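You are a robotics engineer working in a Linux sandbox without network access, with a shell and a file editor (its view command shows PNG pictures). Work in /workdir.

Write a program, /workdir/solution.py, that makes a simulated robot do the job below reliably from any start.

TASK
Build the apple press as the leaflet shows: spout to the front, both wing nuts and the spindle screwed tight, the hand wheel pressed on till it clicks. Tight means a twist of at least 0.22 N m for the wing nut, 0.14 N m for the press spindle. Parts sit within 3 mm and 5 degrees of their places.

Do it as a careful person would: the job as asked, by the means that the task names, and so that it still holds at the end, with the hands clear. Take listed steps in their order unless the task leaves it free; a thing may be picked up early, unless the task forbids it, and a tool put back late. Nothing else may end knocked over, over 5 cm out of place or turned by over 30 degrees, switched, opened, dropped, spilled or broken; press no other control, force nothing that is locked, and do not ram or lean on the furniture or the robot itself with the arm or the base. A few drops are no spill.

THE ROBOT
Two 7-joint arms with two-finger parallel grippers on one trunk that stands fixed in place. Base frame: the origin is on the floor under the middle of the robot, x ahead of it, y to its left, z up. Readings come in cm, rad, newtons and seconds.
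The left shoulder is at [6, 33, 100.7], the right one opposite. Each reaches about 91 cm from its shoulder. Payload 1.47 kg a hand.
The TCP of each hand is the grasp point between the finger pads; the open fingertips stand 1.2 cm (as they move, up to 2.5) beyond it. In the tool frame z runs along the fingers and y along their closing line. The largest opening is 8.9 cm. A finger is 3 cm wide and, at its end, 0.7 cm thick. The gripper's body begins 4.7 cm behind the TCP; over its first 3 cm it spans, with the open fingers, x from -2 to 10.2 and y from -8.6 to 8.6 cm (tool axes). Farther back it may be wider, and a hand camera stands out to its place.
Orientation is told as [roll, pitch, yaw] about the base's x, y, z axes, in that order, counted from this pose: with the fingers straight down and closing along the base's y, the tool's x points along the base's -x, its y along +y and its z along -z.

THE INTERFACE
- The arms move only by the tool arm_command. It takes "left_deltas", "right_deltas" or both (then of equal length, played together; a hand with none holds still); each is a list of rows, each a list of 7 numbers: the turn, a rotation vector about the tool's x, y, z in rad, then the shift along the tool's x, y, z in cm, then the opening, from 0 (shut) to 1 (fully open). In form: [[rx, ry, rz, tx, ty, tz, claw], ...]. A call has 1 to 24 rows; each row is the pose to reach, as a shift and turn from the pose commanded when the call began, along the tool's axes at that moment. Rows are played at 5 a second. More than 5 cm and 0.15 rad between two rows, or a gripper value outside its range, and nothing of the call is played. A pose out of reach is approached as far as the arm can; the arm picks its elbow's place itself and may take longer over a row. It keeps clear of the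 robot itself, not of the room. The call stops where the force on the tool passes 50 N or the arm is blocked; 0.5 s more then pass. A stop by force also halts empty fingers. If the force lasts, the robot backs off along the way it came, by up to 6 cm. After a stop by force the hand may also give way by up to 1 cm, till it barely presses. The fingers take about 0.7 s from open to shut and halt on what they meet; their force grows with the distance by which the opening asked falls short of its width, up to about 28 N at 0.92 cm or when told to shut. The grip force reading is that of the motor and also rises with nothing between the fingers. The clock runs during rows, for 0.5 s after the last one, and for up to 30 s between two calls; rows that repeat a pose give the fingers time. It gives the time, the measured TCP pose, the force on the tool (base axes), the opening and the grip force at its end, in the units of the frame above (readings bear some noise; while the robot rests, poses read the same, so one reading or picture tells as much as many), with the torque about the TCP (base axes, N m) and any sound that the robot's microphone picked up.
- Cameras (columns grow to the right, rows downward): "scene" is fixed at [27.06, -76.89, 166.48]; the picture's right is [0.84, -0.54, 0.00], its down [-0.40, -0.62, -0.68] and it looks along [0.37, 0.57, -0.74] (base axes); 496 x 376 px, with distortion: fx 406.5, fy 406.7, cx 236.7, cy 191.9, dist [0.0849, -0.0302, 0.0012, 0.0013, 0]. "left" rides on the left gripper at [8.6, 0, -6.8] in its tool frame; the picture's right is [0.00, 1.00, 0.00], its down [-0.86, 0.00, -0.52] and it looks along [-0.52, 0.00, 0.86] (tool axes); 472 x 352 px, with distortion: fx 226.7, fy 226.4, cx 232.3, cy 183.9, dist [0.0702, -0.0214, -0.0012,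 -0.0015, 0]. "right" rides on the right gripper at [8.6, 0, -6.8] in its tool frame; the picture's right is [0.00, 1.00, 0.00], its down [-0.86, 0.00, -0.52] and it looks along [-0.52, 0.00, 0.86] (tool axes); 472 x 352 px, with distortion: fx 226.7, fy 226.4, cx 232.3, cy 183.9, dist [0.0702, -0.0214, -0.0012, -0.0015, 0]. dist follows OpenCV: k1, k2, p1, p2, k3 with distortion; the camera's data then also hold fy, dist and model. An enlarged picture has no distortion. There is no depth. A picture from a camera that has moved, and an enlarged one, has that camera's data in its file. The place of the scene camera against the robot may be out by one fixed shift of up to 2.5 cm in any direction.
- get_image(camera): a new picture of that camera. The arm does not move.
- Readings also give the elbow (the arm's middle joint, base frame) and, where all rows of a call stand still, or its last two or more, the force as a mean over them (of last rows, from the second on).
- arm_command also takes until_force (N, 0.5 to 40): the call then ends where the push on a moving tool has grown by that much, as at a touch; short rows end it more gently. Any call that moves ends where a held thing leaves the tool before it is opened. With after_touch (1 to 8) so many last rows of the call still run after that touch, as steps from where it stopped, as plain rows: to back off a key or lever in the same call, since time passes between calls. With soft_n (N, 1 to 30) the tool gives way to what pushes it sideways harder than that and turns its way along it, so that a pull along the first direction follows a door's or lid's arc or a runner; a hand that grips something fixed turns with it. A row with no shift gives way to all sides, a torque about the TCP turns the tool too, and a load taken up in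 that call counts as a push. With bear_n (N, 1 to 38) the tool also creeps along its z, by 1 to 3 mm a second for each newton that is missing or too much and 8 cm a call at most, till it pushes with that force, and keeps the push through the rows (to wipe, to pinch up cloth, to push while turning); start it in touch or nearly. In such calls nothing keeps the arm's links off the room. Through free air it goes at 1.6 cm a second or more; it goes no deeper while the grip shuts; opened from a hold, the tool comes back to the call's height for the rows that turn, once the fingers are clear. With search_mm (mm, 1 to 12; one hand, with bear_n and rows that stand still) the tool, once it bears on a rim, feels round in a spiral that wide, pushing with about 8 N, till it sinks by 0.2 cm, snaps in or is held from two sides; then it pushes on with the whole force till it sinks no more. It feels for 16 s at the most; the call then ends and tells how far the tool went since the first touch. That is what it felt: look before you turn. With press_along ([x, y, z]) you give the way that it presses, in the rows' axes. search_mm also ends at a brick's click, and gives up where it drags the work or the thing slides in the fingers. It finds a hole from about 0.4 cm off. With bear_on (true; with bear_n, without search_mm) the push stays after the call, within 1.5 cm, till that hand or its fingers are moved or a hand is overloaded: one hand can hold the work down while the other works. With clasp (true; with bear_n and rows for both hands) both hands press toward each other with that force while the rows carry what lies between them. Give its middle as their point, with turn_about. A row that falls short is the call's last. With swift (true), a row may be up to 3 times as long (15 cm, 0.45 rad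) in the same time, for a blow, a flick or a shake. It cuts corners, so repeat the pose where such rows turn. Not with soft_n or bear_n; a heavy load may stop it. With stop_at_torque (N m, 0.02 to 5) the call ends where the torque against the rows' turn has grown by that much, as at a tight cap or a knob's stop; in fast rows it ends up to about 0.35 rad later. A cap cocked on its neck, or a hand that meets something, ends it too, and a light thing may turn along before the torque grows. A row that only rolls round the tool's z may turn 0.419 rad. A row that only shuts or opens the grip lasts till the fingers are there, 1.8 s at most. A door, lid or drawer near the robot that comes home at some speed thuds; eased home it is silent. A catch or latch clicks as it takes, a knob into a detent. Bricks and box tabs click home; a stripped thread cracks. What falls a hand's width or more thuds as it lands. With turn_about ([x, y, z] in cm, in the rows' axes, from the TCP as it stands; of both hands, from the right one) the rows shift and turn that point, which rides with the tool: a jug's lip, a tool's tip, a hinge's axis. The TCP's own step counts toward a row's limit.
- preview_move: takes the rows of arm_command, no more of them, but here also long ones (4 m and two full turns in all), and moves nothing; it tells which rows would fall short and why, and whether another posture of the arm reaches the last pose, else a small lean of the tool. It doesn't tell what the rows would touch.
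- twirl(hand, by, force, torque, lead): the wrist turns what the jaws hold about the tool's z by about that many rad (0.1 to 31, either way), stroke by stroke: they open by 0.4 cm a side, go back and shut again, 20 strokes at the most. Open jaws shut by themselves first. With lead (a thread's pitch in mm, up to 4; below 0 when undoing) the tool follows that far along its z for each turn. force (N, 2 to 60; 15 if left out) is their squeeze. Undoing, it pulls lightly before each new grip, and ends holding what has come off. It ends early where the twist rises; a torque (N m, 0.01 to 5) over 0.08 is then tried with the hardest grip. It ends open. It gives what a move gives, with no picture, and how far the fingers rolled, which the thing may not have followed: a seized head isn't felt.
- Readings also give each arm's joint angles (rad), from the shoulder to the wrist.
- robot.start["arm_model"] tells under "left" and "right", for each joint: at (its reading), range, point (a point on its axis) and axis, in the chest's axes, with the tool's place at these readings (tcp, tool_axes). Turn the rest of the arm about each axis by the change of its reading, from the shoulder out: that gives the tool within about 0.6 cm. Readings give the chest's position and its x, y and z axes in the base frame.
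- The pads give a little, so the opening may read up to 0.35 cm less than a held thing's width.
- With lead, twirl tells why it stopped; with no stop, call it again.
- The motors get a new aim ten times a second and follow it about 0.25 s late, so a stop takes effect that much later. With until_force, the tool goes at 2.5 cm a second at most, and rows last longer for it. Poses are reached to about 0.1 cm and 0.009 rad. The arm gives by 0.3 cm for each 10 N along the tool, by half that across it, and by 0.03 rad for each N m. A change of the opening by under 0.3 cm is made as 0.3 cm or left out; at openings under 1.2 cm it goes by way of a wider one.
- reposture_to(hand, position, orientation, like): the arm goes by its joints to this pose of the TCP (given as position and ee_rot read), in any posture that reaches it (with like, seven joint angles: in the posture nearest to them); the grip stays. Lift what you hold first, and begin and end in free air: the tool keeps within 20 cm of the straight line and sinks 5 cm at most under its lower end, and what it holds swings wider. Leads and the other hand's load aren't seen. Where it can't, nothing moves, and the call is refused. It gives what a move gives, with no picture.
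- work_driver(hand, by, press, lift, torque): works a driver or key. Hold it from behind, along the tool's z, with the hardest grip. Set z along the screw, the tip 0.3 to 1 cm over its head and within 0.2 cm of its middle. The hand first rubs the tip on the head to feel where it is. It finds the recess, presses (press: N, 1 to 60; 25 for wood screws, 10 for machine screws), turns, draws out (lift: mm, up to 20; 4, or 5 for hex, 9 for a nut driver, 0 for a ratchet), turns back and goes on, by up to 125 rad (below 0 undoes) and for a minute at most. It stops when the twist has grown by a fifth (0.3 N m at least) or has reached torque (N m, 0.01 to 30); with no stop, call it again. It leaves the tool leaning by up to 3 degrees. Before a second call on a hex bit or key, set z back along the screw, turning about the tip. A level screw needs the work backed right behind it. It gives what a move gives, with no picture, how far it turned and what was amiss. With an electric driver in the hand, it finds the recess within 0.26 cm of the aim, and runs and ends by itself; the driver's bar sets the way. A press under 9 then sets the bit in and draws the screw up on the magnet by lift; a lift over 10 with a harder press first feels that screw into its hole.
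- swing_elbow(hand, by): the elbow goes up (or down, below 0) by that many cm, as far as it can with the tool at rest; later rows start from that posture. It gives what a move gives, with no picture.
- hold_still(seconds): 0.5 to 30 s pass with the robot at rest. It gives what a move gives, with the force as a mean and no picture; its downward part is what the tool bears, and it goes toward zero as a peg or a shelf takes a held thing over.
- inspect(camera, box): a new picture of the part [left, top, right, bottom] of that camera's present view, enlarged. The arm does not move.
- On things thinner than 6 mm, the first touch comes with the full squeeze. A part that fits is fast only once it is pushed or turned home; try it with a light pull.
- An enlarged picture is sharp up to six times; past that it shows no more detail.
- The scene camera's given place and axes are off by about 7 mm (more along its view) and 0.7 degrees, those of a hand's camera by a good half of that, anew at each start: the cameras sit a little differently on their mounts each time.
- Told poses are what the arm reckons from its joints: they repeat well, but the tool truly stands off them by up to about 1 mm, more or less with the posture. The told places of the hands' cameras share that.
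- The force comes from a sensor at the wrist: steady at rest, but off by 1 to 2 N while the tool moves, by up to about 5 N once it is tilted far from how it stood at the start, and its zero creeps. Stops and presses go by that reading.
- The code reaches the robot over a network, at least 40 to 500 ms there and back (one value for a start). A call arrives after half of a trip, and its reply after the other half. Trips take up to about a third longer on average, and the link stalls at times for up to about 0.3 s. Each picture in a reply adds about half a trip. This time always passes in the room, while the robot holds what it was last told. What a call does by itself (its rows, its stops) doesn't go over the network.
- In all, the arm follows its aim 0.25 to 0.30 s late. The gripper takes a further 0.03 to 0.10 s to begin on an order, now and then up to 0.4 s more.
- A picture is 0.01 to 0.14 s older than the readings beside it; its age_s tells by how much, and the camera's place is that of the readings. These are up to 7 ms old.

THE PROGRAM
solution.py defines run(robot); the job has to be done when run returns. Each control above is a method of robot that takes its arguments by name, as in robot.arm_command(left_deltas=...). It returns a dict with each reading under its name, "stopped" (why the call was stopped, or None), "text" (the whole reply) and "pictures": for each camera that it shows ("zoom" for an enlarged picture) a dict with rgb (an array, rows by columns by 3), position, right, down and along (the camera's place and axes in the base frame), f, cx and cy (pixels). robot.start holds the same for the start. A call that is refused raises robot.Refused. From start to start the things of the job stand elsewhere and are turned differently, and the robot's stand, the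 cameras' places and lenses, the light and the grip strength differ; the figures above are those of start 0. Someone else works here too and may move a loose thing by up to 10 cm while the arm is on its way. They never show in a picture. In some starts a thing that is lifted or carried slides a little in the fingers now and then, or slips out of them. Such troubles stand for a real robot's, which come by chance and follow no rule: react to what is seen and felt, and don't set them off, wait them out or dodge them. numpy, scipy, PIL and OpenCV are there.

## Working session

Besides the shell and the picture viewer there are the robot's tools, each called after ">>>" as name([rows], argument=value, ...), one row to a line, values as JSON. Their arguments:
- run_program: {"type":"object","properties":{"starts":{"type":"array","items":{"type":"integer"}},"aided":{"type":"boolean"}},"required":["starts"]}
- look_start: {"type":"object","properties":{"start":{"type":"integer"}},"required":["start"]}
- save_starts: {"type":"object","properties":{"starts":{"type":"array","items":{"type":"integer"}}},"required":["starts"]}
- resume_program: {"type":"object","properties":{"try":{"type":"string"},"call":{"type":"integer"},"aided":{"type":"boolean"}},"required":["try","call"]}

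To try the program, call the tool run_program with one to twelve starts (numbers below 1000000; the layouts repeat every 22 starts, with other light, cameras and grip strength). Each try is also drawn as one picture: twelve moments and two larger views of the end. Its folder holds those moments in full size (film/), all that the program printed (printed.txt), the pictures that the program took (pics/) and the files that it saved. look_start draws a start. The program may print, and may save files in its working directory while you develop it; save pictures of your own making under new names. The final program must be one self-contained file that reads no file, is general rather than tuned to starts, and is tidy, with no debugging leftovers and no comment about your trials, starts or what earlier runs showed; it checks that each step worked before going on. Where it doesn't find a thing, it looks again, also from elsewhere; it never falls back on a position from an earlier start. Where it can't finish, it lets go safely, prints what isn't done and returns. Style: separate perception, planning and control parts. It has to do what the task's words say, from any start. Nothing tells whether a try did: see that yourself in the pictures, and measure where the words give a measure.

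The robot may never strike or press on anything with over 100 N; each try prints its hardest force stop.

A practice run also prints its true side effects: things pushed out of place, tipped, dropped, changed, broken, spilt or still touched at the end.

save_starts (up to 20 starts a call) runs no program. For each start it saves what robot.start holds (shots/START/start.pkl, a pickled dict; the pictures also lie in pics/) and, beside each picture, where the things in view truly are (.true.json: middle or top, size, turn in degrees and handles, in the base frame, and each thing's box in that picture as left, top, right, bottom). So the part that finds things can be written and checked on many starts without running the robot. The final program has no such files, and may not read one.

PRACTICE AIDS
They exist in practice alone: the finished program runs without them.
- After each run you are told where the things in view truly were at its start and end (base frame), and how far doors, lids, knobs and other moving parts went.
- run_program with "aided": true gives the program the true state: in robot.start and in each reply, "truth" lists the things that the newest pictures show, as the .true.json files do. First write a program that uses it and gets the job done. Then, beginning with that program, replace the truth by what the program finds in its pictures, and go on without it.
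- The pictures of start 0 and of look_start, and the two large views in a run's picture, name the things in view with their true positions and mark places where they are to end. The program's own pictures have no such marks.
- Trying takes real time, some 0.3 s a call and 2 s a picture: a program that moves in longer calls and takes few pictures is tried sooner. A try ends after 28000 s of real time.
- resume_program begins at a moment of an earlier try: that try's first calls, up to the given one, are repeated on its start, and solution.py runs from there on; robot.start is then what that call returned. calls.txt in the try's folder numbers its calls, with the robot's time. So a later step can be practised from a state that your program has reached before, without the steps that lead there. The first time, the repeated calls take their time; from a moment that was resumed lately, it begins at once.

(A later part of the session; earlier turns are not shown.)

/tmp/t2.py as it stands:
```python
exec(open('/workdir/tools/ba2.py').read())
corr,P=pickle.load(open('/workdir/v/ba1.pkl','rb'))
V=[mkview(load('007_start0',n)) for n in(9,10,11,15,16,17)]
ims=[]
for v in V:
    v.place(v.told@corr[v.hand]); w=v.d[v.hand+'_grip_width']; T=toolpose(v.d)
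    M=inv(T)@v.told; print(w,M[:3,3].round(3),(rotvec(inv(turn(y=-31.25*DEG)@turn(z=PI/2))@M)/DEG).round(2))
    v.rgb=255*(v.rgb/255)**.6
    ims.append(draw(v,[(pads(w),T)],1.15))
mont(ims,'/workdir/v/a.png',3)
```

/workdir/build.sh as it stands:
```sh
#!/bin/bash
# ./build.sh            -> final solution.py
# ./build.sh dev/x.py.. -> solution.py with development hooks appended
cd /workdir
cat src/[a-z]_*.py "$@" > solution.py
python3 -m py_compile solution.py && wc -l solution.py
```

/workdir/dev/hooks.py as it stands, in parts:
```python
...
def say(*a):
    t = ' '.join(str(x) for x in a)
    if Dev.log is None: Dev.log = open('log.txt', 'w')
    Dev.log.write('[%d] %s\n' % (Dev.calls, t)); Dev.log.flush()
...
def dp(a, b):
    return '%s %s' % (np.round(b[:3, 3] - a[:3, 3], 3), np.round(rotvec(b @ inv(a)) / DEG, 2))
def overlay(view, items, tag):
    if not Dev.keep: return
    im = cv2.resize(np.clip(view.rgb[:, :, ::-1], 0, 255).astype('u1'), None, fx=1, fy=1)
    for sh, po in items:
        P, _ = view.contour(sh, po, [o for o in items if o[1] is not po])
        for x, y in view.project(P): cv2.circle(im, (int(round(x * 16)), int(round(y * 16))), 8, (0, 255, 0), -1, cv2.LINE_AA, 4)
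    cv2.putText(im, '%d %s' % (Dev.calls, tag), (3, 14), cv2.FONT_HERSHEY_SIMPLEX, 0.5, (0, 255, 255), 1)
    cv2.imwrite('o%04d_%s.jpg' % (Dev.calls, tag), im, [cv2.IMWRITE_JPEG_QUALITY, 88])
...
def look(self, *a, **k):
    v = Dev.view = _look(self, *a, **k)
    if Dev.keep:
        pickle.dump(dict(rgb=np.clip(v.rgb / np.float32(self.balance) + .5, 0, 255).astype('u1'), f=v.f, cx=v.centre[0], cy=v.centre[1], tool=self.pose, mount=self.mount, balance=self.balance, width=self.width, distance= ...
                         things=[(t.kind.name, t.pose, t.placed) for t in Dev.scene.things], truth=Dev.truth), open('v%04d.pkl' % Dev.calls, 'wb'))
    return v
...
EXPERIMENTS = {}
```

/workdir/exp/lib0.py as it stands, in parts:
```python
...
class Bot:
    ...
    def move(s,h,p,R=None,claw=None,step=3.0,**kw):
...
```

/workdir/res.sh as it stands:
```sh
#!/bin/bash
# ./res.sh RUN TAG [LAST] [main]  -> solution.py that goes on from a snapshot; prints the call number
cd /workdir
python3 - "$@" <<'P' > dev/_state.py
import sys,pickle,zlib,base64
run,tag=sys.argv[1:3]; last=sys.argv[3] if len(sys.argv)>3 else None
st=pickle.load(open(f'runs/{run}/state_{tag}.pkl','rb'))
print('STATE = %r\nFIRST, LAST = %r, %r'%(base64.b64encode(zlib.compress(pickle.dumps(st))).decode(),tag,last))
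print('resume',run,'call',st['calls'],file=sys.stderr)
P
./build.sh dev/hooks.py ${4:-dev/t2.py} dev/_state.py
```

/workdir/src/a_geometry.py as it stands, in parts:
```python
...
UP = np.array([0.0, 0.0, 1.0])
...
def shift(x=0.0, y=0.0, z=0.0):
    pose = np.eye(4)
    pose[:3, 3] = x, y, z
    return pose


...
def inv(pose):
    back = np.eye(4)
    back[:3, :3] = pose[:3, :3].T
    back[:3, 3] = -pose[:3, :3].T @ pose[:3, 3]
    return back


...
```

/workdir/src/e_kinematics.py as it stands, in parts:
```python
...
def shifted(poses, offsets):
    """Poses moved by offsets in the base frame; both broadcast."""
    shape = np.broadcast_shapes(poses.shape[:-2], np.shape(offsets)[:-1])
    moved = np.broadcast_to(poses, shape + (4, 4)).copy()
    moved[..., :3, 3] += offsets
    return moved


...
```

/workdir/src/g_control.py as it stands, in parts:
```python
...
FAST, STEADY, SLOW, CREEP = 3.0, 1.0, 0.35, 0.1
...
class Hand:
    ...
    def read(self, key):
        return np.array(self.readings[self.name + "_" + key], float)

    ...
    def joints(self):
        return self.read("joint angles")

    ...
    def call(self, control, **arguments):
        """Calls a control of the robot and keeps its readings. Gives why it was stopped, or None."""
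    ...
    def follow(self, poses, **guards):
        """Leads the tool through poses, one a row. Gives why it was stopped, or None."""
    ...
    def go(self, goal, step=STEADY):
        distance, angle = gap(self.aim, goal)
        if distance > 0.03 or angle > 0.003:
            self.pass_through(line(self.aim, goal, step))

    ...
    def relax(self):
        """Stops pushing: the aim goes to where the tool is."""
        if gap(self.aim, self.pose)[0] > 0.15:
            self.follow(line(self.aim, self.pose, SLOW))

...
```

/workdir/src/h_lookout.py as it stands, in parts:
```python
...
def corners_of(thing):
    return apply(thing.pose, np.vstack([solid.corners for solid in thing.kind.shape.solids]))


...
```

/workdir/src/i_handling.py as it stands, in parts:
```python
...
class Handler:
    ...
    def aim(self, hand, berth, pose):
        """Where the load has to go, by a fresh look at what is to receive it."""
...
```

```bash
cd /workdir; cat src/g_control.py src/h_lookout.py
```

```text
# ======================================================================================
# Control: moving the hands
# ======================================================================================

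FAST, STEADY, SLOW, CREEP = 3.0, 1.0, 0.35, 0.1
ROW_TURN, ROWS_PER_CALL = 0.11, 22
DOWN = turn(y=PI)


def line(start, goal, step):
    """Poses on the straight way between two poses, at most `step` apart."""
    distance, angle = gap(start, goal)
    count = int(max(distance / step, angle / ROW_TURN)) + 1
    return [blend(start, goal, (k + 1) / count) for k in range(count)]


def outward(x, y, z, tilt):
    """A tool pose with the camera on the far side and the fingers tilted away from the robot."""
    return shift(x, y, z) @ turn(z=PI) @ turn(y=tilt) @ DOWN


class Hand:
    """One arm with its gripper and camera.

    `aim` is the pose last commanded, `load` the thing that the hand holds, and `grasp` that thing's pose in it.
    """

    def __init__(self, robot, readings, name, arm):
        self.robot, self.readings, self.name, self.arm = robot, readings, name, arm
        self.lens = {key: value for key, value in robot.start["pictures"][name].items() if key != "rgb"}
        self.mount, self.balance = CAMERA_MOUNT, 1.0
        self.aim, self.claw, self.load, self.grasp = self.pose, 1.0, None, EYE
        self.rest = outward(40, 1.5 * arm.shoulder[1], 112, 25 * DEG)

    def read(self, key):
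        return np.array(self.readings[self.name + "_" + key], float)

    @property
    def pose(self):
        return frame(self.read("position"), Rotation.from_euler("xyz", self.read("ee_rot")).as_matrix().T) @ DOWN

    @property
    def joints(self):
        return self.read("joint angles")

    @property
    def width(self):
        return float(self.read("grip_width"))

    @property
    def balls(self):
        return hand_with(self.width, (self.load.kind.shape, self.grasp) if self.load else None)

    def call(self, control, **arguments):
        """Calls a control of the robot and keeps its readings. Gives why it was stopped, or None."""
        try:
            reply = getattr(self.robot, control)(**arguments)
        except self.robot.Refused as refusal:
            raise Trouble("%s was refused: %s" % (control, refusal))
        self.readings.update(reply)
        if self.load:
            self.load.pose = self.pose @ self.grasp
        return reply["stopped"]

    def rows(self, steps, **guards):
        """Plays rows of (turn, shift), and rests at the last."""
        rows = [[*map(float, step), self.claw] for step in steps]
        return self.call("arm_command", **{self.name + "_deltas": rows + 2 * rows[-1:]}, **guards)

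    def follow(self, poses, **guards):
        """Leads the tool through poses, one a row. Gives why it was stopped, or None."""
        for first in range(0, len(poses), ROWS_PER_CALL):
            path = np.array([self.aim, *poses[first:first + ROWS_PER_CALL]])
            stopped = self.rows([(*rotvec(step), *step[:3, 3]) for step in inv(self.aim) @ path[1:]], **guards)
            if stopped:
                way = [pose for a, b in zip(path, path[1:]) for pose in [a, *line(a, b, 0.05)]]
                self.aim = min(way, key=lambda pose: np.linalg.norm((pose - self.pose)[:3, 3])) if guards else self.pose
                return stopped
            self.aim = path[-1]
        return None

    def pass_through(self, poses):
        """Follows poses in free air, checks that the last is reached, and corrects the reckoned aim by it."""
        stopped = self.follow(poses)
        miss = inv(self.aim) @ self.pose
        shifts, angles = (error - np.clip(error, -grain, grain) for error, grain in ((miss[:3, 3], 0.08), (rotvec(miss), 0.006)))
        self.aim = self.aim @ shift(*shifts) @ turn(*angles)
        if stopped or gap(self.pose, poses[-1])[0] > 1.0:
            raise Trouble("the %s hand did not arrive: %s" % (self.name, stopped or "out of reach"))

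    def go(self, goal, step=STEADY):
        distance, angle = gap(self.aim, goal)
        if distance > 0.03 or angle > 0.003:
            self.pass_through(line(self.aim, goal, step))

    def feel(self, goal, step, force):
        """Moves toward a pose till something is touched, and tells whether it was."""
        return self.follow(line(self.aim, goal, step), until_force=force) is not None

    def seek(self, force, width):
        """Bears down, and feels round in a spiral (mm wide) till the load sinks in."""
        self.rows([np.zeros(6)], bear_n=force, search_mm=width, press_along=(-self.aim[2, :3]).tolist())
        self.aim = self.pose

    def relax(self):
        """Stops pushing: the aim goes to where the tool is."""
        if gap(self.aim, self.pose)[0] > 0.15:
            self.follow(line(self.aim, self.pose, SLOW))

    def swing(self, first, last):
        """Leads the tool along the way that it takes when all joints turn at once between two postures."""
        tools = self.arm.chain(np.linspace(first, last, 21))[0]
        steps = np.array([gap(a, b) for a, b in zip(tools, tools[1:])])
        count = 2 + int(1.25 * 20 * (steps / (FAST, ROW_TURN)).max())
        shares = np.linspace(0, 1, count + 1)[1:, None]
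        self.pass_through(self.arm.chain(first + (last - first) * (shares - 0.04 * np.sin(2 * PI * shares)))[0])

    def take_posture(self, pose, joints):
        angles = Rotation.from_matrix((pose @ DOWN)[:3, :3]).as_euler("xyz")
        self.call("reposture_to", hand=self.name, position=pose[:3, 3].tolist(), orientation=angles.tolist(), like=joints.tolist())
        self.call("hold_still", seconds=0.6)
        self.aim = pose if gap(pose, self.pose)[0] < 0.2 else self.pose

    def open_to(self, opening):
        claw = float(np.clip(opening / FULL_OPENING, 0, 1))
        if abs(claw - self.claw) > 0.01:
            self.claw = claw
            self.rows([np.zeros(6)])

    def picture(self, box):
        return self.robot.inspect(camera=self.name, box=[int(side) for side in box])["pictures"]["zoom"]

    def view_of(self, picture, tool, opening, distance=48.0):
        return View(picture, tool @ self.mount, [(finger_screen(round(opening, 1)), tool)], self.balance, distance)

    def pixels(self, points):
        """Where points lie in the camera's whole, distorted picture."""
        p = apply(inv(self.pose @ self.mount), points)
        flat = np.clip(p[:, :2] / np.maximum(p[:, 2:], 1.0), -1.2, 1.2)
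        squares, (k1, k2) = (flat ** 2).sum(1, keepdims=True), self.lens["dist"][:2]
        return flat * (1 + k1 * squares + k2 * squares ** 2) * self.lens["f"] + (self.lens["cx"], self.lens["cy"])

    def look(self, points, margin=1.0):
        """An enlarged view that takes in the points, as far as the camera sees them."""
        pixels, size = self.pixels(points), np.array(self.robot.start["pictures"][self.name]["rgb"].shape[1::-1])
        distance = max(5.0, apply(inv(self.pose @ self.mount), np.mean(points, axis=0))[2])
        border = margin * self.lens["f"] / distance
        low, high = np.clip(pixels.min(0) - border, 0, size), np.clip(pixels.max(0) + border, 0, size)
        half = size * np.clip(((high - low) / size).max(), 1 / 6, 1) / 2
        centre = np.clip((low + high) / 2, half, size - half)
        return self.view_of(self.picture([*centre - half, *centre + half]), self.pose, self.width, distance)


class Mover:
    """Moves the hands about the scene, one at a time, while the other rests at its side."""

    def __init__(self, robot):
        self.readings = dict(robot.start)
        chest = frame(robot.start["chest position"], robot.start["chest axes"])
        arms = {name: Arm(robot.start["arm_model"][name], chest) for name in ("right", "left")}
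        self.hands = {name: Hand(robot, self.readings, name, arm) for name, arm in arms.items()}
        self.scene = Scene()
        self.planner = Planner(arms, self.scene)

    def unfold(self):
        """Brings both arms to rest, in the kind of posture that the planner reckons with."""
        for hand in self.hands.values():
            hand.take_posture(hand.rest, hand.arm.solve(hand.rest)[0][0])

    def rest(self, hand):
        if gap(hand.pose, hand.rest)[0] > 3:
            self._travel(hand, hand.rest, hand.arm.solve(hand.rest)[0][0])

    def travel(self, hand, goal, joints=None, opening=None):
        """Goes through free air to a pose, and on the way sets the fingers of an empty hand."""
        for other in self.hands.values():
            if other is not hand:
                self.rest(other)
        self._travel(hand, goal, hand.arm.solve(goal, joints)[0][0], opening)

    def _travel(self, hand, goal, joints, opening=None):
        arriving = hand.balls if opening is None else hand_with(opening)
        out, postures, into = self.planner.route(hand.name, (hand.aim, hand.joints, hand.balls), (goal, joints, arriving), [hand.load])
        hand.go(out, STEADY if hand.load else 2 * STEADY)
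        if opening is not None:
            hand.claw = min(1.0, opening / FULL_OPENING)
        for first, last in zip(postures, postures[1:]):
            hand.swing(first, last)
        if np.abs(hand.joints - postures[-1]).max() > 0.5:
            hand.take_posture(into, postures[-1])
        hand.go(goal, STEADY)


# ======================================================================================
# Control: looking about
# ======================================================================================

FINGER_SHOTS = ((0.2, (130, 190, 340, 346)), (0.55, (100, 150, 370, 352)), (1.0, (45, 72, 425, 352)))
FINGER_STATIONS = {"right": -58, "left": 32}
STATIONS = (("left", 47), ("left", 21), ("right", -6), ("right", -33), ("right", -60))
OVERVIEW, TILES = (70, 0, 400, 246), ((138, 95, 326, 235), (138, 0, 326, 140))


def corners_of(thing):
    return apply(thing.pose, np.vstack([solid.corners for solid in thing.kind.shape.solids]))


def ball(point, radius):
    return point + radius * np.vstack([np.eye(3), -np.eye(3)])


class Lost(Trouble):
    """A thing is not where it was thought to be."""

    def __init__(self, thing):
        super().__init__("the %s is not where it was" % thing.kind.name)
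        self.thing = thing


class Lookout:
    """Takes pictures with the hands' cameras and keeps the scene up to date."""

    def __init__(self, mover):
        self.mover, self.scene, self.planner, self.hands = mover, mover.scene, mover.planner, mover.hands

    def survey(self, shifted_by=(0, 0)):
        """Pictures of the whole table, as (hand, picture, tool pose, box)."""
        shots = []
        for name, y in STATIONS:
            hand = self.hands[name]
            self.mover.travel(hand, outward(53 + shifted_by[0], y + shifted_by[1], 112, 31 * DEG), opening=FULL_OPENING)
            shots += [(hand, hand.picture(box), hand.pose, box) for box in (OVERVIEW,) + TILES]
        return shots

    @staticmethod
    def views_for(kind, shots):
        """Large parts are looked for in the overviews, small ones in the enlarged tiles."""
        small = kind.shape.extent < 4.5 and kind.name != "stave"
        return [hand.view_of(picture, tool, FULL_OPENING) for hand, picture, tool, box in shots if (box in TILES) == small]

    def shoot_fingers(self, hand):
        self.mover.travel(hand, outward(70, FINGER_STATIONS[hand.name], 104, 50 * DEG))
        shots = []
        for claw, box in FINGER_SHOTS:
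            hand.open_to(claw * FULL_OPENING)
            hand.call("hold_still", seconds=0.6)
            shots.append((hand.picture(box), hand.width))
        return finger_views(shots)

    def sides_of(self, hand, thing, count):
        """Viewpoints on a thing that differ as much as possible."""
        options = [o for o in self.planner.viewpoints(hand.name, thing.middle, 36, hand.balls) if o[0] < 2.6]
        chosen = options[:1]
        while len(chosen) < min(count, len(options)):
            chosen.append(max(options, key=lambda o: min(gap(o[2], c[2])[1] + 0.02 * gap(o[2], c[2])[0] for c in chosen)))
        return sorted(chosen, key=lambda option: option[3][6]), len(options)

    def calibrate(self, hand, fingers, targets):
        """Finds how the camera sits on the hand, from its fingers and from a part seen from several sides."""
        (sides, _), thing = max(((self.sides_of(hand, thing, 5), thing) for thing in targets), key=lambda e: e[0][1])
        shape, sights = thing.kind.shape, []
        for _, _, pose, joints in sides:
            self.mover.travel(hand, pose, joints)
            view = hand.look(corners_of(thing), 3.0)
            found = track([view], shape, thing.pose, ON_LEVEL, 1.5, ())
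            if found.support > 0.45:
                sights.append((view, hand.pose, shape))
                thing.pose = found.pose
        for _ in range(2):
            hand.mount, thing.pose, _ = adjust_mount(hand.mount, fingers, sights, thing.pose)
        return thing.pose[2, 3]

    def get_bearings(self):
        """Calibrates the cameras and finds the table and all that stands on it."""
        scene = self.scene
        fingers = {hand: self.shoot_fingers(hand) for hand in self.hands.values()}
        shots = self.survey()
        for hand, views in fingers.items():
            hand.mount = adjust_mount(rough_mount(views), views)[0]
            hand.balance = white_balance([picture for owner, picture, _, box in shots if owner is hand and box == OVERVIEW])
        scene.table = Solid("table", 0, 200, outline=table_outline(self.views_for(KINDS["base"], shots), scene.level))
        self.read_survey(shots, ("base", "pan", "disc"))
        targets = scene.of("pan") + scene.of("disc")
        if targets:
            scene.level = float(np.mean([self.calibrate(hand, views, targets) for hand, views in fingers.items()]))
        scene.things.clear()
        self.read_survey(shots, KINDS)
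        for thing in [thing for thing in scene.things if thing.kind.colour == "steel"]:
            self.study(thing)

    def read_survey(self, shots, names):
        """Adds the parts that a survey shows and that are not yet known."""
        scene = self.scene
        for kind in (KINDS[name] for name in names):
            if missing := kind.count - len(scene.of(kind.name)):
                scene.things += find_parts(self.views_for(kind, shots), kind, scene.table, scene.level,
                                           scene.things + scene.decoys, missing)

    def visit(self, point, distance, hand=None, avoid=()):
        """Brings a camera over a point, and gives its hand; `avoid` lists tool poses that were tried before."""
        options = [(cost + 0.01 * gap(h.pose, pose)[0] + 0.3 * gap(h.pose, pose)[1] + 2.0 * (hand not in (None, h))
                    + sum(2 * ramp(gap(tried, pose)[1], 1.5, 0) for tried in avoid), h, pose, joints)
                   for h in self.hands.values() for reach in (distance, distance + 8)
                   for cost, _, pose, joints in self.planner.viewpoints(h.name, point, reach, hand_with(FULL_OPENING))]
        if not options:
            raise Trouble("no viewpoint")
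        _, hand, pose, joints = min(options, key=lambda option: option[0])
        self.mover.travel(hand, pose, joints, FULL_OPENING)
        return hand

    def study(self, thing):
        """Takes a close look at a doubtful part; it is struck from the scene if it turns out to be none."""
        scene, point = self.scene, thing.middle
        view = self.visit(point, 28).look(ball(point, thing.kind.shape.extent + 2))
        scene.things.remove(thing)
        found = find_parts([view], thing.kind, patch(point, 1.5), scene.level, scene.things, 1)
        scene.things += found
        scene.decoys += [] if found else [thing]
        return bool(found)

    def look_near(self, kind, point, radius, tried):
        """Looks for one part of a kind round a point, from a side that was not yet tried."""
        scene = self.scene
        hand = self.visit(point, 38, avoid=tried)
        tried.append(hand.pose)
        view = hand.look(ball(point, radius + kind.shape.extent))
        found = find_parts([view], kind, patch(point, radius), scene.level, scene.things + scene.decoys, 1)
        scene.things += found
        return bool(found) and self.study(found[0])

    def find(self, kind, near=None):
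        """Finds the missing parts of a kind: first near a point, then all over the table."""
        def complete():
            return len(self.scene.of(kind.name)) >= kind.count

        tried = []
        for shifted_by in ((0, 0), (4, 8), (-3, -8)):
            for _ in range(2):
                if near is not None and not complete():
                    self.look_near(kind, near * (1, 1, 0) + self.scene.level * UP, 12, tried)
            if complete():
                return
            known = list(self.scene.things)
            self.read_survey(self.survey(shifted_by), [kind.name])
            for thing in [thing for thing in self.scene.things if thing not in known]:
                self.study(thing)
        if not complete():
            raise Trouble("a %s is missing" % kind.name)

    def refit(self, hand, thing, spreads=ON_LEVEL, reach=0.6, points=None, centre=None):
        """Fits a thing anew in a fresh picture from where the hand is."""
        view = hand.look(corners_of(thing) if points is None else points)
        return view, track([view], thing.kind.shape, thing.pose, spreads, reach, bodies(self.scene.things, [thing]), centre)

    def sight(self, hand, thing):
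        """Brings a loose part's pose up to date, or finds that it is no longer there."""
        view, found = self.refit(hand, thing)
        if merit([view], thing.kind, found, bodies(self.scene.things, [thing])) < LEAST_MERIT:
            raise Lost(thing)
        thing.pose = found.pose

    def check_grasp(self, hand):
        """Measures how the load lies in the hand."""
        load = hand.load
        view = hand.look(corners_of(load))
        found = fit_held(view, load.kind.shape, load.pose, hand.pose, bodies(self.scene.things, [load]))
        hand.grasp, load.pose = inv(hand.pose) @ found.pose, found.pose
        return found
```

```bash
cd /workdir; cat src/e_kinematics.py src/i_handling.py src/j_assembly.py dev/hooks.py dev/t2.py dev/e2.py
```

```text
# ======================================================================================
# Planning: the arm's kinematics
# ======================================================================================

def frame(position, axes):
    pose = shift(*position)
    pose[:3, :3] = Rotation.from_matrix(np.transpose(axes)).as_matrix()
    return pose


def shifted(poses, offsets):
    """Poses moved by offsets in the base frame; both broadcast."""
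    shape = np.broadcast_shapes(poses.shape[:-2], np.shape(offsets)[:-1])
    moved = np.broadcast_to(poses, shape + (4, 4)).copy()
    moved[..., :3, 3] += offsets
    return moved


def carried(poses, balls):
    """Balls (x, y, z, radius) that are given in the tool frame, for each of many tool poses."""
    centres = balls[:, :3] @ poses[..., :3, :3].swapaxes(-1, -2) + poses[..., None, :3, 3]
    return np.concatenate([centres, np.broadcast_to(balls[:, 3:], centres.shape[:-1] + (1,))], -1)


class Arm:
    """Forward and inverse kinematics of one arm, for many postures at once."""

    STRAIGHTEST_ELBOW = 2.43
    KEEP_NEAR_ZERO = np.array([0, 0, 0.6, 0, 0.15, 0, 0])

    def __init__(self, model, chest):
        self.rest = np.array(model["at"])
        self.low, self.high = (np.array(model["range"]) + (0.1, -0.1)).T
        self.low[3], self.high[3], self.high[5] = 0.5, self.STRAIGHTEST_ELBOW, 2.3
        self.points, self.axes = apply(chest, model["point"]), unit(model["axis"]) @ chest[:3, :3].T
        self.tool = chest @ frame(model["tcp"], model["tool_axes"])
        self.shoulder = self.points[0]
        self.crosses = np.array([np.cross(np.eye(3), axis) for axis in self.axes])

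    def chain(self, joints):
        """Per posture: the tool's pose, a point on each joint's axis and the direction of that axis."""
        count = len(joints)
        rotation, offset = np.tile(np.eye(3), (count, 1, 1)), np.zeros((count, 3))
        points, axes = np.empty((count, 7, 3)), np.empty((count, 7, 3))
        for k, cross in enumerate(self.crosses):
            points[:, k], axes[:, k] = rotation @ self.points[k] + offset, rotation @ self.axes[k]
            angle = (joints[:, k] - self.rest[k])[:, None, None]
            rotation = rotation @ (np.eye(3) + np.sin(angle) * cross + (1 - np.cos(angle)) * (cross @ cross))
            offset = points[:, k] - rotation @ self.points[k]
        tools = np.tile(EYE, (count, 1, 1))
        tools[:, :3, :3], tools[:, :3, 3] = rotation @ self.tool[:3, :3], rotation @ self.tool[:3, 3] + offset
        return tools, points, axes

    def seeds(self, poses):
        wrists = poses[:, :3, 3] - 25 * poses[:, :3, 2] - self.shoulder
        bearing = np.arctan2(wrists[:, 1], wrists[:, 0])
        outward = np.cos(bearing) * poses[:, 0, 2] + np.sin(bearing) * poses[:, 1, 2]
        joints = np.tile([0, 0.3, 0, 1.7, 0, 0, 0.0], (len(poses), 1))
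        joints[:, 0], joints[:, 5] = bearing * self.axes[0, 2], 1.4 - np.arctan2(outward, -poses[:, 2, 2])
        tools, _, axes = self.chain(joints)
        have, want = tools[:, :3, 0], poses[:, :3, 0]
        joints[:, 6] = np.arctan2((np.cross(have, want) * axes[:, 6]).sum(1), (have * want).sum(1))
        return joints

    def solve(self, poses, seeds=None):
        """Postures for tool poses, with the elbow up, and which of them are good. Given seeds, it stays near them."""
        poses = poses.reshape(-1, 4, 4)
        fresh = seeds is None
        joints = self.seeds(poses) if fresh else np.array(np.broadcast_to(seeds, (len(poses), 7)))
        miss = np.full(len(poses), np.inf)
        active = np.flatnonzero(np.linalg.norm(poses[:, :3, 3] - 24.7 * poses[:, :3, 2] - self.shoulder, axis=1) < 73)
        for round_ in range(24 if fresh else 12):
            if not len(active):
                break
            tools, points, axes = self.chain(joints[active])
            turned = poses[active, :3, :3] @ tools[:, :3, :3].swapaxes(1, 2)
            error = np.hstack([(poses[active, :3, 3] - tools[:, :3, 3]) / 30, Rotation.from_matrix(turned).as_rotvec()])
            miss[active] = np.linalg.norm(error, axis=1)
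            jacobian = np.concatenate([np.cross(axes, tools[:, None, :3, 3] - points) / 30, axes], 2)
            bias = -self.KEEP_NEAR_ZERO * joints[active] * (fresh and round_ < 14)
            error -= (bias[:, None] @ jacobian)[:, 0]
            step = bias + (jacobian @ np.linalg.solve(jacobian.swapaxes(1, 2) @ jacobian + 4e-4 * np.eye(6), error[..., None]))[..., 0]
            largest = np.abs(step).max(1)
            joints[active] += step * np.minimum(1, 0.45 / (largest + 1e-9))[:, None]
            joints[active, 3] = np.minimum(joints[active, 3], self.STRAIGHTEST_ELBOW + 0.1)
            active = active[(largest > 0.01) | (miss[active] > 1e-3)]
        if fresh:
            joints[:, 6] = wrap(joints[:, 6])
        return joints, (miss < 4e-3) & (joints > self.low).all(1) & (joints < self.high).all(1)

    def strain(self, joints):
        """How awkward postures are: stretched, twisted, or near a limit or the wrist's dead point."""
        size = np.abs(joints)
        return (1.5 * ramp(size[:, 3], 2.1, self.STRAIGHTEST_ELBOW) + 1.2 * ramp(size[:, 6], 2.3, 3.0) + 0.05 * size[:, 6]
                + 0.6 * size[:, 2] + 0.3 * size[:, 4] + 0.5 * ramp(size[:, 5], 0.25, 0.0))

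    def forearm(self, joints):
        """Balls that cover the forearm and the wrist."""
        _, points, axes = self.chain(joints)
        wrist = points[:, 5]
        back = axes[:, 4] * np.sign(((points[:, 3] - wrist) * axes[:, 4]).sum(1, keepdims=True))
        centres = np.stack([wrist + length * back for length in (0, 6, 12, 18, 24)], 1)
        return np.concatenate([centres, np.broadcast_to([[6.5], [6], [5.5], [5.5], [5.5]], (len(joints), 5, 1))], 2)


# ======================================================================================
# Control: taking parts up and putting them down
# ======================================================================================

TOUCH, BUMP, DRAG = 5.0, 8.0, 38.0


class Handler:
    """Takes parts from berth to berth, checking each stage by sight and touch."""

    def __init__(self, mover, lookout):
        self.mover, self.lookout = mover, lookout
        self.scene, self.planner, self.hands = mover.scene, mover.planner, mover.hands

    def grip(self, thing, hold):
        """Shuts a hand on a thing where it stands, and gives that hand."""
        hand, thing.pose = self.hands[hold.hand], hold.part
        self.mover.travel(hand, hold.standoff, hold.joints, hold.opening)
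        self.lookout.sight(hand, thing)
        tool = thing.pose @ hold.grip.tool
        if gap(tool, hold.tool)[0] > 0.8 or gap(tool, hold.tool)[1] > 6 * DEG:
            raise Trouble("the %s stands otherwise than was planned for" % thing.kind.name)
        standoff = shift(*hold.away) @ tool
        hand.go(standoff)
        if not hand.feel(tool, SLOW, BUMP):
            hand.open_to(0)
            if abs(hand.width - hold.grip.site.width + 0.1) < 0.4:
                return hand
            hand.open_to(hold.opening)
        hand.go(standoff)
        self.planner.ban(hold)
        raise Trouble("the grip on the %s failed" % thing.kind.name)

    def take(self, thing, move):
        hand = self.grip(thing, move.take)
        grasp = inv(hand.pose) @ thing.pose
        hand.load, hand.grasp = thing, shift(y=-apply(grasp, move.take.grip.site.at[:3, 3])[1]) @ grasp
        hand.go(shift(z=move.source.entry + HOVER) @ hand.aim, 2 * SLOW)
        self.lookout.check_grasp(hand)
        return hand

    def lower(self, hand, pose, entry, force=TOUCH):
        """Lowers the load to a pose till it bears, and gives by how much it stands proud."""
        tool = pose @ inv(hand.grasp)
        hand.go(shift(z=entry + 0.4) @ tool, SLOW)
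        heights = np.arange(entry + 0.4, -0.6, -CREEP)
        heights = heights[(heights > entry - 0.6) | (heights < 0.6) | (np.arange(len(heights)) % 3 == 0)]
        hand.follow(shifted(tool, heights[:, None] * UP), until_force=force)
        return hand.load.pose[2, 3] - pose[2, 3]

    def let_go(self, hand, hold):
        hand.relax()
        hand.load = None
        hand.open_to(hold.opening)
        hand.go(shift(*hold.away) @ hand.aim, 2 * SLOW)

    def aim(self, hand, berth, pose):
        """Where the load has to go, by a fresh look at what is to receive it."""
        host = berth.host
        self.lookout.check_grasp(hand)
        if host is None:
            return pose
        points = np.vstack([corners_of(hand.load), apply(pose, hand.load.kind.shape.points[::20])])
        _, found = self.lookout.refit(hand, host, NEAR_LEVEL, points=corners_of(host))
        change, host.pose = found.pose @ inv(host.pose), found.pose
        return change @ pose

    def put(self, hand, move):
        thing, hold, berth = hand.load, move.leave, move.target
        self.mover.travel(hand, shift(z=berth.entry + HOVER) @ hold.part @ inv(hand.grasp), hold.joints)
        pose = hold.part
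        if thing.kind.name in EXPERIMENTS:
            return EXPERIMENTS[thing.kind.name](self, hand, move)
        for attempt in range(3):
            pose = self.aim(hand, berth, pose)
            proud = self.lower(hand, pose, berth.entry)
            say("proud", round(proud, 2), dp(pose, thing.pose), hand.read("ft_force"), hand.read("ft_torque"), vs_truth(thing))
            if proud > 0.3 and berth.host:
                hand.seek(8.0, 3)
                proud = thing.pose[2, 3] - pose[2, 3]
                say("after search", round(proud, 2), dp(pose, thing.pose), hand.read("ft_force"), hand.read("ft_torque"), vs_truth(thing))
            if proud < 0.3 or berth.host is None:
                break
            self.aim(hand, berth, pose)
            hand.go(shift(z=berth.entry + 0.5 - proud) @ hand.aim)
        else:
            raise SystemExit
        self.let_go(hand, hold)
        thing.pose = pose @ inv(hold.part) @ berth.pose
        self.lookout.sight(hand, thing)

    def carry(self, thing, plan):
        move = self.planner.routable(thing, plan)
        self.put(self.take(thing, move), move)
        return move

    def bring(self, thing, goal):
        """Brings a part to its goal, changing the grip on the way where that is needed."""
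        for _ in range(4):
            if self.carry(thing, lambda: self.planner.next_move(thing, goal)).target is goal:
                thing.placed = True
                return
        raise Trouble("the %s did not get to its place" % thing.kind.name)

    def pull(self, base, hold, offset):
        """Drags the base by one of its posts."""
        hand = self.grip(base, hold)
        start = hand.aim
        hand.feel(shift(*offset) @ start, SLOW, DRAG)
        moved = (hand.pose - start)[:3, 3] * (1, 1, 0)
        post = np.argmin(np.linalg.norm(posts_of(base.pose) - start[:3, 3], axis=1))
        base.pose = dragged(base.pose, post, moved)[-1]
        self.let_go(hand, hold)
        _, found = self.lookout.refit(hand, base, reach=1.5)
        base.pose = found.pose


# ======================================================================================
# Control: the steps of the leaflet
# ======================================================================================

STAVE_ORDER = (2, 6, 1, 3, 5, 7, 0, 4)


class Assembly:
    def __init__(self, robot):
        self.mover = Mover(robot)
        self.lookout = Lookout(self.mover)
        self.handler = Handler(self.mover, self.lookout)
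        self.scene, self.planner = self.mover.scene, self.mover.planner

    def place_base(self):
        scene, planner, base = self.scene, self.planner, self.scene.one("base")
        walk = Walk(planner)
        way = walk.plan()
        keep_out = [(base.kind.shape, pose) for pose in way[::3] + way[-1:]]
        for thing in [t for t in scene.things if t is not base and t.kind.sites and walk.room(way, [t]).min() < 1.0]:
            self.handler.carry(thing, lambda: planner.move_aside(thing, keep_out))
        while walk.shortfall(base.pose) > 0 and (pull := walk.next_pull(base.pose, scene.things, (7, 5, 3, 1.5))):
            self.handler.pull(base, walk.hold(*pull), pull[1])
        base.placed = True

    def fit_part(self, name, host, pose, entry, upright=False):
        for _ in range(6):
            try:
                goal = Berth(host.pose @ pose, entry, host, upright)
                thing = self.planner.easiest(self.scene.of(name, False), goal)
                self.handler.bring(thing, goal)
                return thing
            except Lost as lost:
                say("LOST", lost)
                self.scene.things.remove(lost.thing)
                self.lookout.find(lost.thing.kind, lost.thing.middle)

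    def steps(self):
        one = self.scene.one
        yield "base", self.place_base
        yield "pan", lambda: self.fit_part("pan", one("base"), shift(z=BASE_TOP), 1.3)
        yield "disc", lambda: self.fit_part("disc", one("pan"), shift(z=PAN_FLOOR), 1.2)
        for k in STAVE_ORDER:
            yield "stave%d" % k, lambda: self.fit_part("stave", one("disc"), slot(k), DISC_FACE - SLOT_FLOOR)
        yield "hoop", lambda: self.fit_part("hoop", one("disc"), shift(z=SLOT_FLOOR + STAVE_LENGTH - HOOP_RECESS), HOOP_RECESS)
        yield "plate", lambda: self.fit_part("plate", one("base"), inv(one("base").pose) @ one("disc").pose @ shift(z=DISC_TOP), 5.2)
        for side in (-1, 1):
            yield "spacer%d" % side, lambda: self.fit_part("spacer", one("base"), shift(side * POST_X, 0, POST_TOP), ROD_TOP - POST_TOP)
        yield "beam", lambda: self.fit_part("beam", one("base"), shift(z=POST_TOP + SPACER_LENGTH), ROD_TOP - POST_TOP - SPACER_LENGTH)
        for side in (-1, 1):
            yield "nut%d" % side, lambda: self.fit_part("nut", one("base"), shift(side * POST_X, 0, ROD_TOP), 0, True)
        yield "spindle", lambda: self.fit_part("spindle", one("beam"), shift(z=BUSH_TOP), 0, True)
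        yield "wheel", lambda: self.fit_part("wheel", one("beam"), shift(z=BUSH_TOP + COLLAR_TOP - THREAD_LENGTH), 1.4, True)


# ---- development hooks ----
import pickle, time, base64, zlib
np.set_printoptions(suppress=True, linewidth=220, precision=3)
class Dev:
    calls = 0; n = 0; truth = {}; keep = True; log = None; full = None
def say(*a):
    t = ' '.join(str(x) for x in a)
    if Dev.log is None: Dev.log = open('log.txt', 'w')
    Dev.log.write('[%d] %s\n' % (Dev.calls, t)); Dev.log.flush()
class Spy:
    def __init__(s, robot): s._r = robot; s.start = robot.start; s.Refused = robot.Refused; s.note(robot.start)
    def note(s, reply):
        if reply.get('truth'): Dev.truth = reply['truth']
    def __getattr__(s, name):
        f = getattr(s._r, name)
        def g(**k):
            Dev.calls += 1
            try: r = f(**k)
            except s._r.Refused as e:
                say('REFUSED', name, e); raise
            s.note(r)
            h = k.get('hand') or ('left' if 'left_deltas' in k else 'right' if 'right_deltas' in k else None)
            if h:
                if Dev.full is None: Dev.full = open('full.txt', 'w')
                rows = k.get(h + '_deltas')
                Dev.full.write('[%d] t%.1f %s %s %s -> %s %s w%s F%s T%s g%s\n' % (Dev.calls, r['t'], h[0], name[:4], ('n%d %s' % (len(rows), np.round(rows[-1], 3))) if rows else '', r[h + '_position'], r[h + '_ee_rot'], r[h + '_grip_width'], r[h + '_ft_force'], r[h + '_ft_torque'], r[h + '_gripper_force'])); Dev.full.flush()
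            lines = [l for l in r.get('text', '').split('\n') if l and not l.startswith(('left_', 'right_', 'chest', 't:', 'truth')) and 'joints allow a turn' not in l and 'times; it has an f' not in l]
            if lines:
                say(name, {a: b for a, b in k.items() if 'deltas' not in a and a not in ('position', 'orientation', 'like')}, '->', ' | '.join(lines).replace("the force on the tool changed by as much as was asked; the commanded pose now lies on the row's line, as far along as the tool got", 'TOUCH')[:420])
            return r
        return g
def true_poses(name):
    out = []
    for t in Dev.truth or []:
        if t['name'].split()[-1] == name:
            P = shift(*t['centre'][:2], t['foot_top_z'][0]) @ turn(z=t['yaw'] * DEG)
            out.append((P @ shift(0, 1.6) if name == 'pan' else P, t))
    return out
def vs_truth(thing, pose=None):
    pose = thing.pose if pose is None else pose
    T = true_poses(thing.kind.name)
    if not T: return ''
    mid = apply(pose, thing.kind.shape.middle)
    if thing.kind.name == 'pan': mid = apply(pose, (0, -1.6, 1.2))
    P, t = min(T, key=lambda e: np.linalg.norm(np.array(e[1]['centre']) - mid))
    per = {'disc': 45, 'wheel': 72, 'pan': 360, 'base': 360}.get(thing.kind.name, 180)
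    return 'err %s yaw %.1f (true tilt %s)' % (np.round(mid - t['centre'], 2), wrap(yaw_of(pose) / DEG - t['yaw'], per), t.get('tilt'))
def ps(p): return '%s y%.1f t%.1f' % (np.round(p[:3, 3], 2), yaw_of(p) / DEG, tilt_of(p) / DEG)
def dp(a, b):
    return '%s %s' % (np.round(b[:3, 3] - a[:3, 3], 3), np.round(rotvec(b @ inv(a)) / DEG, 2))
def overlay(view, items, tag):
    if not Dev.keep: return
    im = cv2.resize(np.clip(view.rgb[:, :, ::-1], 0, 255).astype('u1'), None, fx=1, fy=1)
    for sh, po in items:
        P, _ = view.contour(sh, po, [o for o in items if o[1] is not po])
        for x, y in view.project(P): cv2.circle(im, (int(round(x * 16)), int(round(y * 16))), 8, (0, 255, 0), -1, cv2.LINE_AA, 4)
    cv2.putText(im, '%d %s' % (Dev.calls, tag), (3, 14), cv2.FONT_HERSHEY_SIMPLEX, 0.5, (0, 255, 255), 1)
    cv2.imwrite('o%04d_%s.jpg' % (Dev.calls, tag), im, [cv2.IMWRITE_JPEG_QUALITY, 88])
_look = Hand.look
def look(self, *a, **k):
    v = Dev.view = _look(self, *a, **k)
    if Dev.keep:
        pickle.dump(dict(rgb=np.clip(v.rgb / np.float32(self.balance) + .5, 0, 255).astype('u1'), f=v.f, cx=v.centre[0], cy=v.centre[1], tool=self.pose, mount=self.mount, balance=self.balance, width=self.width, distance=v.scale * v.f,
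                         things=[(t.kind.name, t.pose, t.placed) for t in Dev.scene.things], truth=Dev.truth), open('v%04d.pkl' % Dev.calls, 'wb'))
    return v
Hand.look = look
_refit = Lookout.refit
def refit(self, hand, thing, *a, **k):
    v, f = _refit(self, hand, thing, *a, **k)
    say('refit', thing.kind.name, 'sup %.2f n%d' % (f.support, f.count), dp(thing.pose, f.pose), vs_truth(thing, f.pose))
    overlay(v, [(thing.kind.shape, f.pose)] + bodies(self.scene.things, [thing]), 'fit_' + thing.kind.name)
    return v, f
Lookout.refit = refit
_cg = Lookout.check_grasp
def check_grasp(self, hand, *a, **k):
    g = hand.grasp; f = _cg(self, hand, *a, **k)
    say('grasp', hand.load.kind.name, 'sup %.2f n%d' % (f.support, f.count), 'tool-frame', dp(g, hand.grasp), 'w', hand.width, vs_truth(hand.load))
    overlay(Dev.view, bodies(self.scene.things), 'held_' + hand.load.kind.name)
    return f
Lookout.check_grasp = check_grasp
_tr = Mover._travel
def _travel(self, hand, goal, joints, *a):
    c = Dev.calls; _tr(self, hand, goal, joints, *a)
    say('travel', hand.name, np.round(goal[:3, 3], 1), 'calls', Dev.calls - c, 'miss', dp(goal, hand.pose), 'dq %.2f' % np.abs(hand.joints - joints).max())
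Mover._travel = _travel
def snapshot(mover, tag):
    sc = mover.scene
    st = dict(level=sc.level, table=sc.table.outline, things=[(t.kind.name, t.pose, t.placed) for t in sc.things], calls=Dev.calls,
              hands={n: (h.mount, h.balance, h.claw) for n, h in mover.hands.items()}, start={k: v for k, v in Dev.start.items() if k in ('arm_model', 'chest position', 'chest axes')},
              lens={n: h.lens for n, h in mover.hands.items()}, readings={k: v for k, v in mover.readings.items() if k.startswith(('left_', 'right_'))})
    pickle.dump(st, open('state_%s.pkl' % tag, 'wb')); say('SNAPSHOT', tag)
STATE = None
def prepare(robot):
    robot = Spy(robot)
    st = pickle.loads(zlib.decompress(base64.b64decode(STATE))) if STATE else None
    if st:
        robot.start = {**st['readings'], **robot.start, **st['start'], 'pictures': {n: {**l, 'rgb': np.zeros((352, 472, 3))} for n, l in st['lens'].items()}}
        Dev.calls = st['calls']
    Dev.start = robot.start
    return robot, st
def restore(mover, st):
    Dev.scene = sc = mover.scene
    if st:
        sc.level, sc.table = st['level'], Solid('table', 0, 200, outline=st['table'])
        sc.things += [Thing(KINDS[k], p, pl) for k, p, pl in st['things']]
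        for n, h in mover.hands.items(): h.mount, h.balance, h.claw = st['hands'][n]

_pt = Hand.pass_through
def pass_through(self, poses, **k):
    q = self.joints
    try: _pt(self, poses, **k)
    except Trouble:
        say('NOT ARRIVED', self.name, ps(self.pose), dp(self.pose, poses[-1]), 'q0', q, 'q', self.joints, 'ik', self.arm.solve(poses[-1])); raise
Hand.pass_through = pass_through
EXPERIMENTS = {}
FIRST, LAST = None, None
def run(robot):
    robot, st = prepare(robot); t0 = time.process_time()
    A = Assembly(robot); m = A.mover; restore(m, st)
    try:
        if not st:
            m.unfold(); A.lookout.get_bearings(); snapshot(m, 'found')
        on = FIRST in (None, 'found')
        for name, step in A.steps():
            if on:
                say('=====', name, 'cpu %.0f' % (time.process_time() - t0)); step(); snapshot(m, name)
                if name == LAST: break
            on = on or name == FIRST
    except (Trouble, SystemExit) as e:
        import traceback; say('TROUBLE', repr(e), [f.name + ':%d' % f.lineno for f in traceback.extract_tb(e.__traceback__)][-4:]); print('TROUBLE', e)
def x_nut(H, hand, move):
    thing, hold, berth = hand.load, move.leave, move.target
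    pose = H.aim(hand, berth, hold.part)
    def st(tag): say(tag, dp(pose, thing.pose), 'w', hand.width, hand.read("ft_force"), hand.read("ft_torque"), 'j7 %.2f' % hand.joints[6], [(t['centre'], t['yaw'], t['tilt']) for _, t in true_poses('nut')])
    H.lower(hand, pose, 0.0); st('touch')
    H.lookout.check_grasp(hand)
    for by in (3.14, 6.28, 12.56):
        hand.call('twirl', hand=hand.name, by=by, lead=1.25); hand.aim = hand.pose; st('twirl %.1f' % by)
        overlay(hand.look(corners_of(thing), 2), [], 'nut')
    raise SystemExit
EXPERIMENTS['nut'] = x_nut
```

```bash
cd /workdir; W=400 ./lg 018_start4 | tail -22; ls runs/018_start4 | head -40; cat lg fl
```

```text
[517] ===== nut-1 cpu 0
[523] refit nut sup 0.06 n287 [-0.008 0.035 0.] [0. 0. -0.15] 
[523] LOST the nut is not where it was
[531] refit nut sup 0.88 n288 [-0.025 0.026 0.] [-0. 0. 0.22] 
[536] grasp nut sup 0.91 n278 tool-frame [-0.03 0.001 -0.001] [-0. -0.02 -0.01] w 4.56 
[540] grasp nut sup 0.92 n278 tool-frame [-0.003 -0.001 0.] [0. -0. 0.] w 4.56 
[541] refit base sup 0.75 n256 [-0.013 0.075 0.009] [0. 0. 0.04] err [0.03 0.01 0.1] yaw 0.2 
[543] touch [0.022 -0.011 -0.558] [-0.28 0.18 -0.13] w 4.56 [0.9 -0.4 -0.3] [0.08 0.12 0.01] j7 -0.14 []
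[544] grasp nut sup 0.91 n278 tool-frame [-0.005 0. 0.] [-0. -0.03 0.09] w 4.56 
[545] twirl {'hand': 'right', 'by': 3.14, 'lead': 1.25} -> fingers rolled: 3.142 | strokes: 3
[545] twirl 3.1 [-0.021 -0.006 -0.539] [-0.15 -0.18 -0.5] w 6.75 [0.9 -0.2 0.2] [0.05 0.12 0.01] j7 -0.14 []
[547] twirl {'hand': 'right', 'by': 6.28, 'lead': 1.25} -> fingers rolled: 6.283 | strokes: 4
[547] twirl 6.3 [-0.022 -0.019 -0.589] [-0.39 -0.72 -0.22] w 6.75 [1.2 0.1 0.3] [0.01 0.16 0.01] j7 -0.15 []
[549] twirl {'hand': 'right', 'by': 12.56, 'lead': 1.25} -> fingers rolled: 12.566 | strokes: 6
[549] twirl 12.6 [-0.056 -0.019 -0.849] [-0.58 -0.65 -0.1] w 6.75 [0.8 -0.4 0.1] [0.09 0.12 0.02] j7 -0.16 []
[550] TROUBLE SystemExit() ['bring:2103', 'carry:2097', 'put:2076', 'x_nut:2315']
calls.txt
film
film.png
full.txt
log.txt
o0523_fit_nut.jpg
o0531_fit_nut.jpg
o0536_held_nut.jpg
o0540_held_nut.jpg
o0541_fit_base.jpg
o0544_held_nut.jpg
o0546_nut.jpg
o0548_nut.jpg
o0550_nut.jpg
pics
printed.txt
solution.py
v0523.pkl
v0526.pkl
v0528.pkl
v0531.pkl
v0536.pkl
v0540.pkl
v0541.pkl
v0544.pkl
v0546.pkl
v0548.pkl
v0550.pkl
#!/bin/bash
# lg RUN [from-call] [to-call]: event log without travel lines
grep -v travel /workdir/runs/$1*/log.txt | awk -v a=${2:-0} -v b=${3:-99999} '{n=$1; gsub(/[][]/,"",n); if (n+0==0 || (n+0>=a && n+0<=b)) print}' | tr -s ' ' | sed 's/\[ /[/g; s/ \]/]/g; s/(true tilt 0)//; s/arm_command //' | cut -c1-${W:-230}
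#!/bin/bash
awk -v a=$2 -v b=$3 '{n=$1; gsub(/[][]/,"",n); if (n+0>=a && n+0<=b) print}' /workdir/runs/$1*/full.txt | tr -s ' ' | sed 's/\[ /[/g; s/, / /g; s/arm_ //' | cut -c1-190
```

View /workdir/start0/pics/000_scene.png

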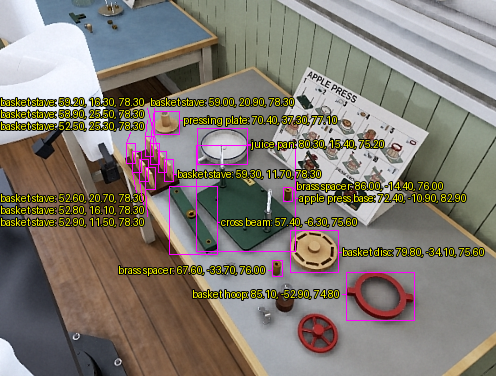

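```bash
cd /workdir; cat > dev/e2.py <<'E'
def x_screw(H, hand, move):
    thing, hold, berth = hand.load, move.leave, move.target
    pose = H.aim(hand, berth, hold.part)
    def st(tag): say(tag, dp(pose, thing.pose), 'w', hand.width, hand.read("ft_force"), hand.read("ft_torque"), 'j7 %.2f' % hand.joints[6])
    tool = pose @ inv(hand.grasp)
    hand.go(shift(z=0.4) @ tool, SLOW)
    hand.follow(shifted(tool, np.arange(0.4, -2.2, -CREEP)[:, None] * UP), until_force=4); st('touch')
    hand.relax(); st('relaxed')
    overlay(hand.look(corners_of(thing), 2), [], 'scr')
    for k in range(5):
        hand.call('twirl', hand=hand.name, by=12.56, lead=1.25, torque=0.3 if thing.kind.name == 'nut' else 0.2); hand.aim = hand.pose; st('twirl')
        overlay(hand.look(corners_of(thing), 2), [], 'scr')
        if 'stopped' in hand.readings and hand.readings['stopped']: break
    say({k: v for k, v in hand.readings.items() if not k.startswith(('left', 'right', 'truth', 'pictures', 'text', 'chest'))})
    hand.load = None
    hand.go(shift(z=5) @ hand.aim)
    thing.pose = shift(z=-2.0) @ pose
    if thing.kind.name == 'spindle': raise SystemExit
EXPERIMENTS['nut'] = x_screw
E
cat dev/t2.py dev/e2.py > dev/_m.py; ./res.sh 017_start4 beam nut1 dev/_m.py
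```

```text
2326 solution.pyresume 017_start4 call 517
```

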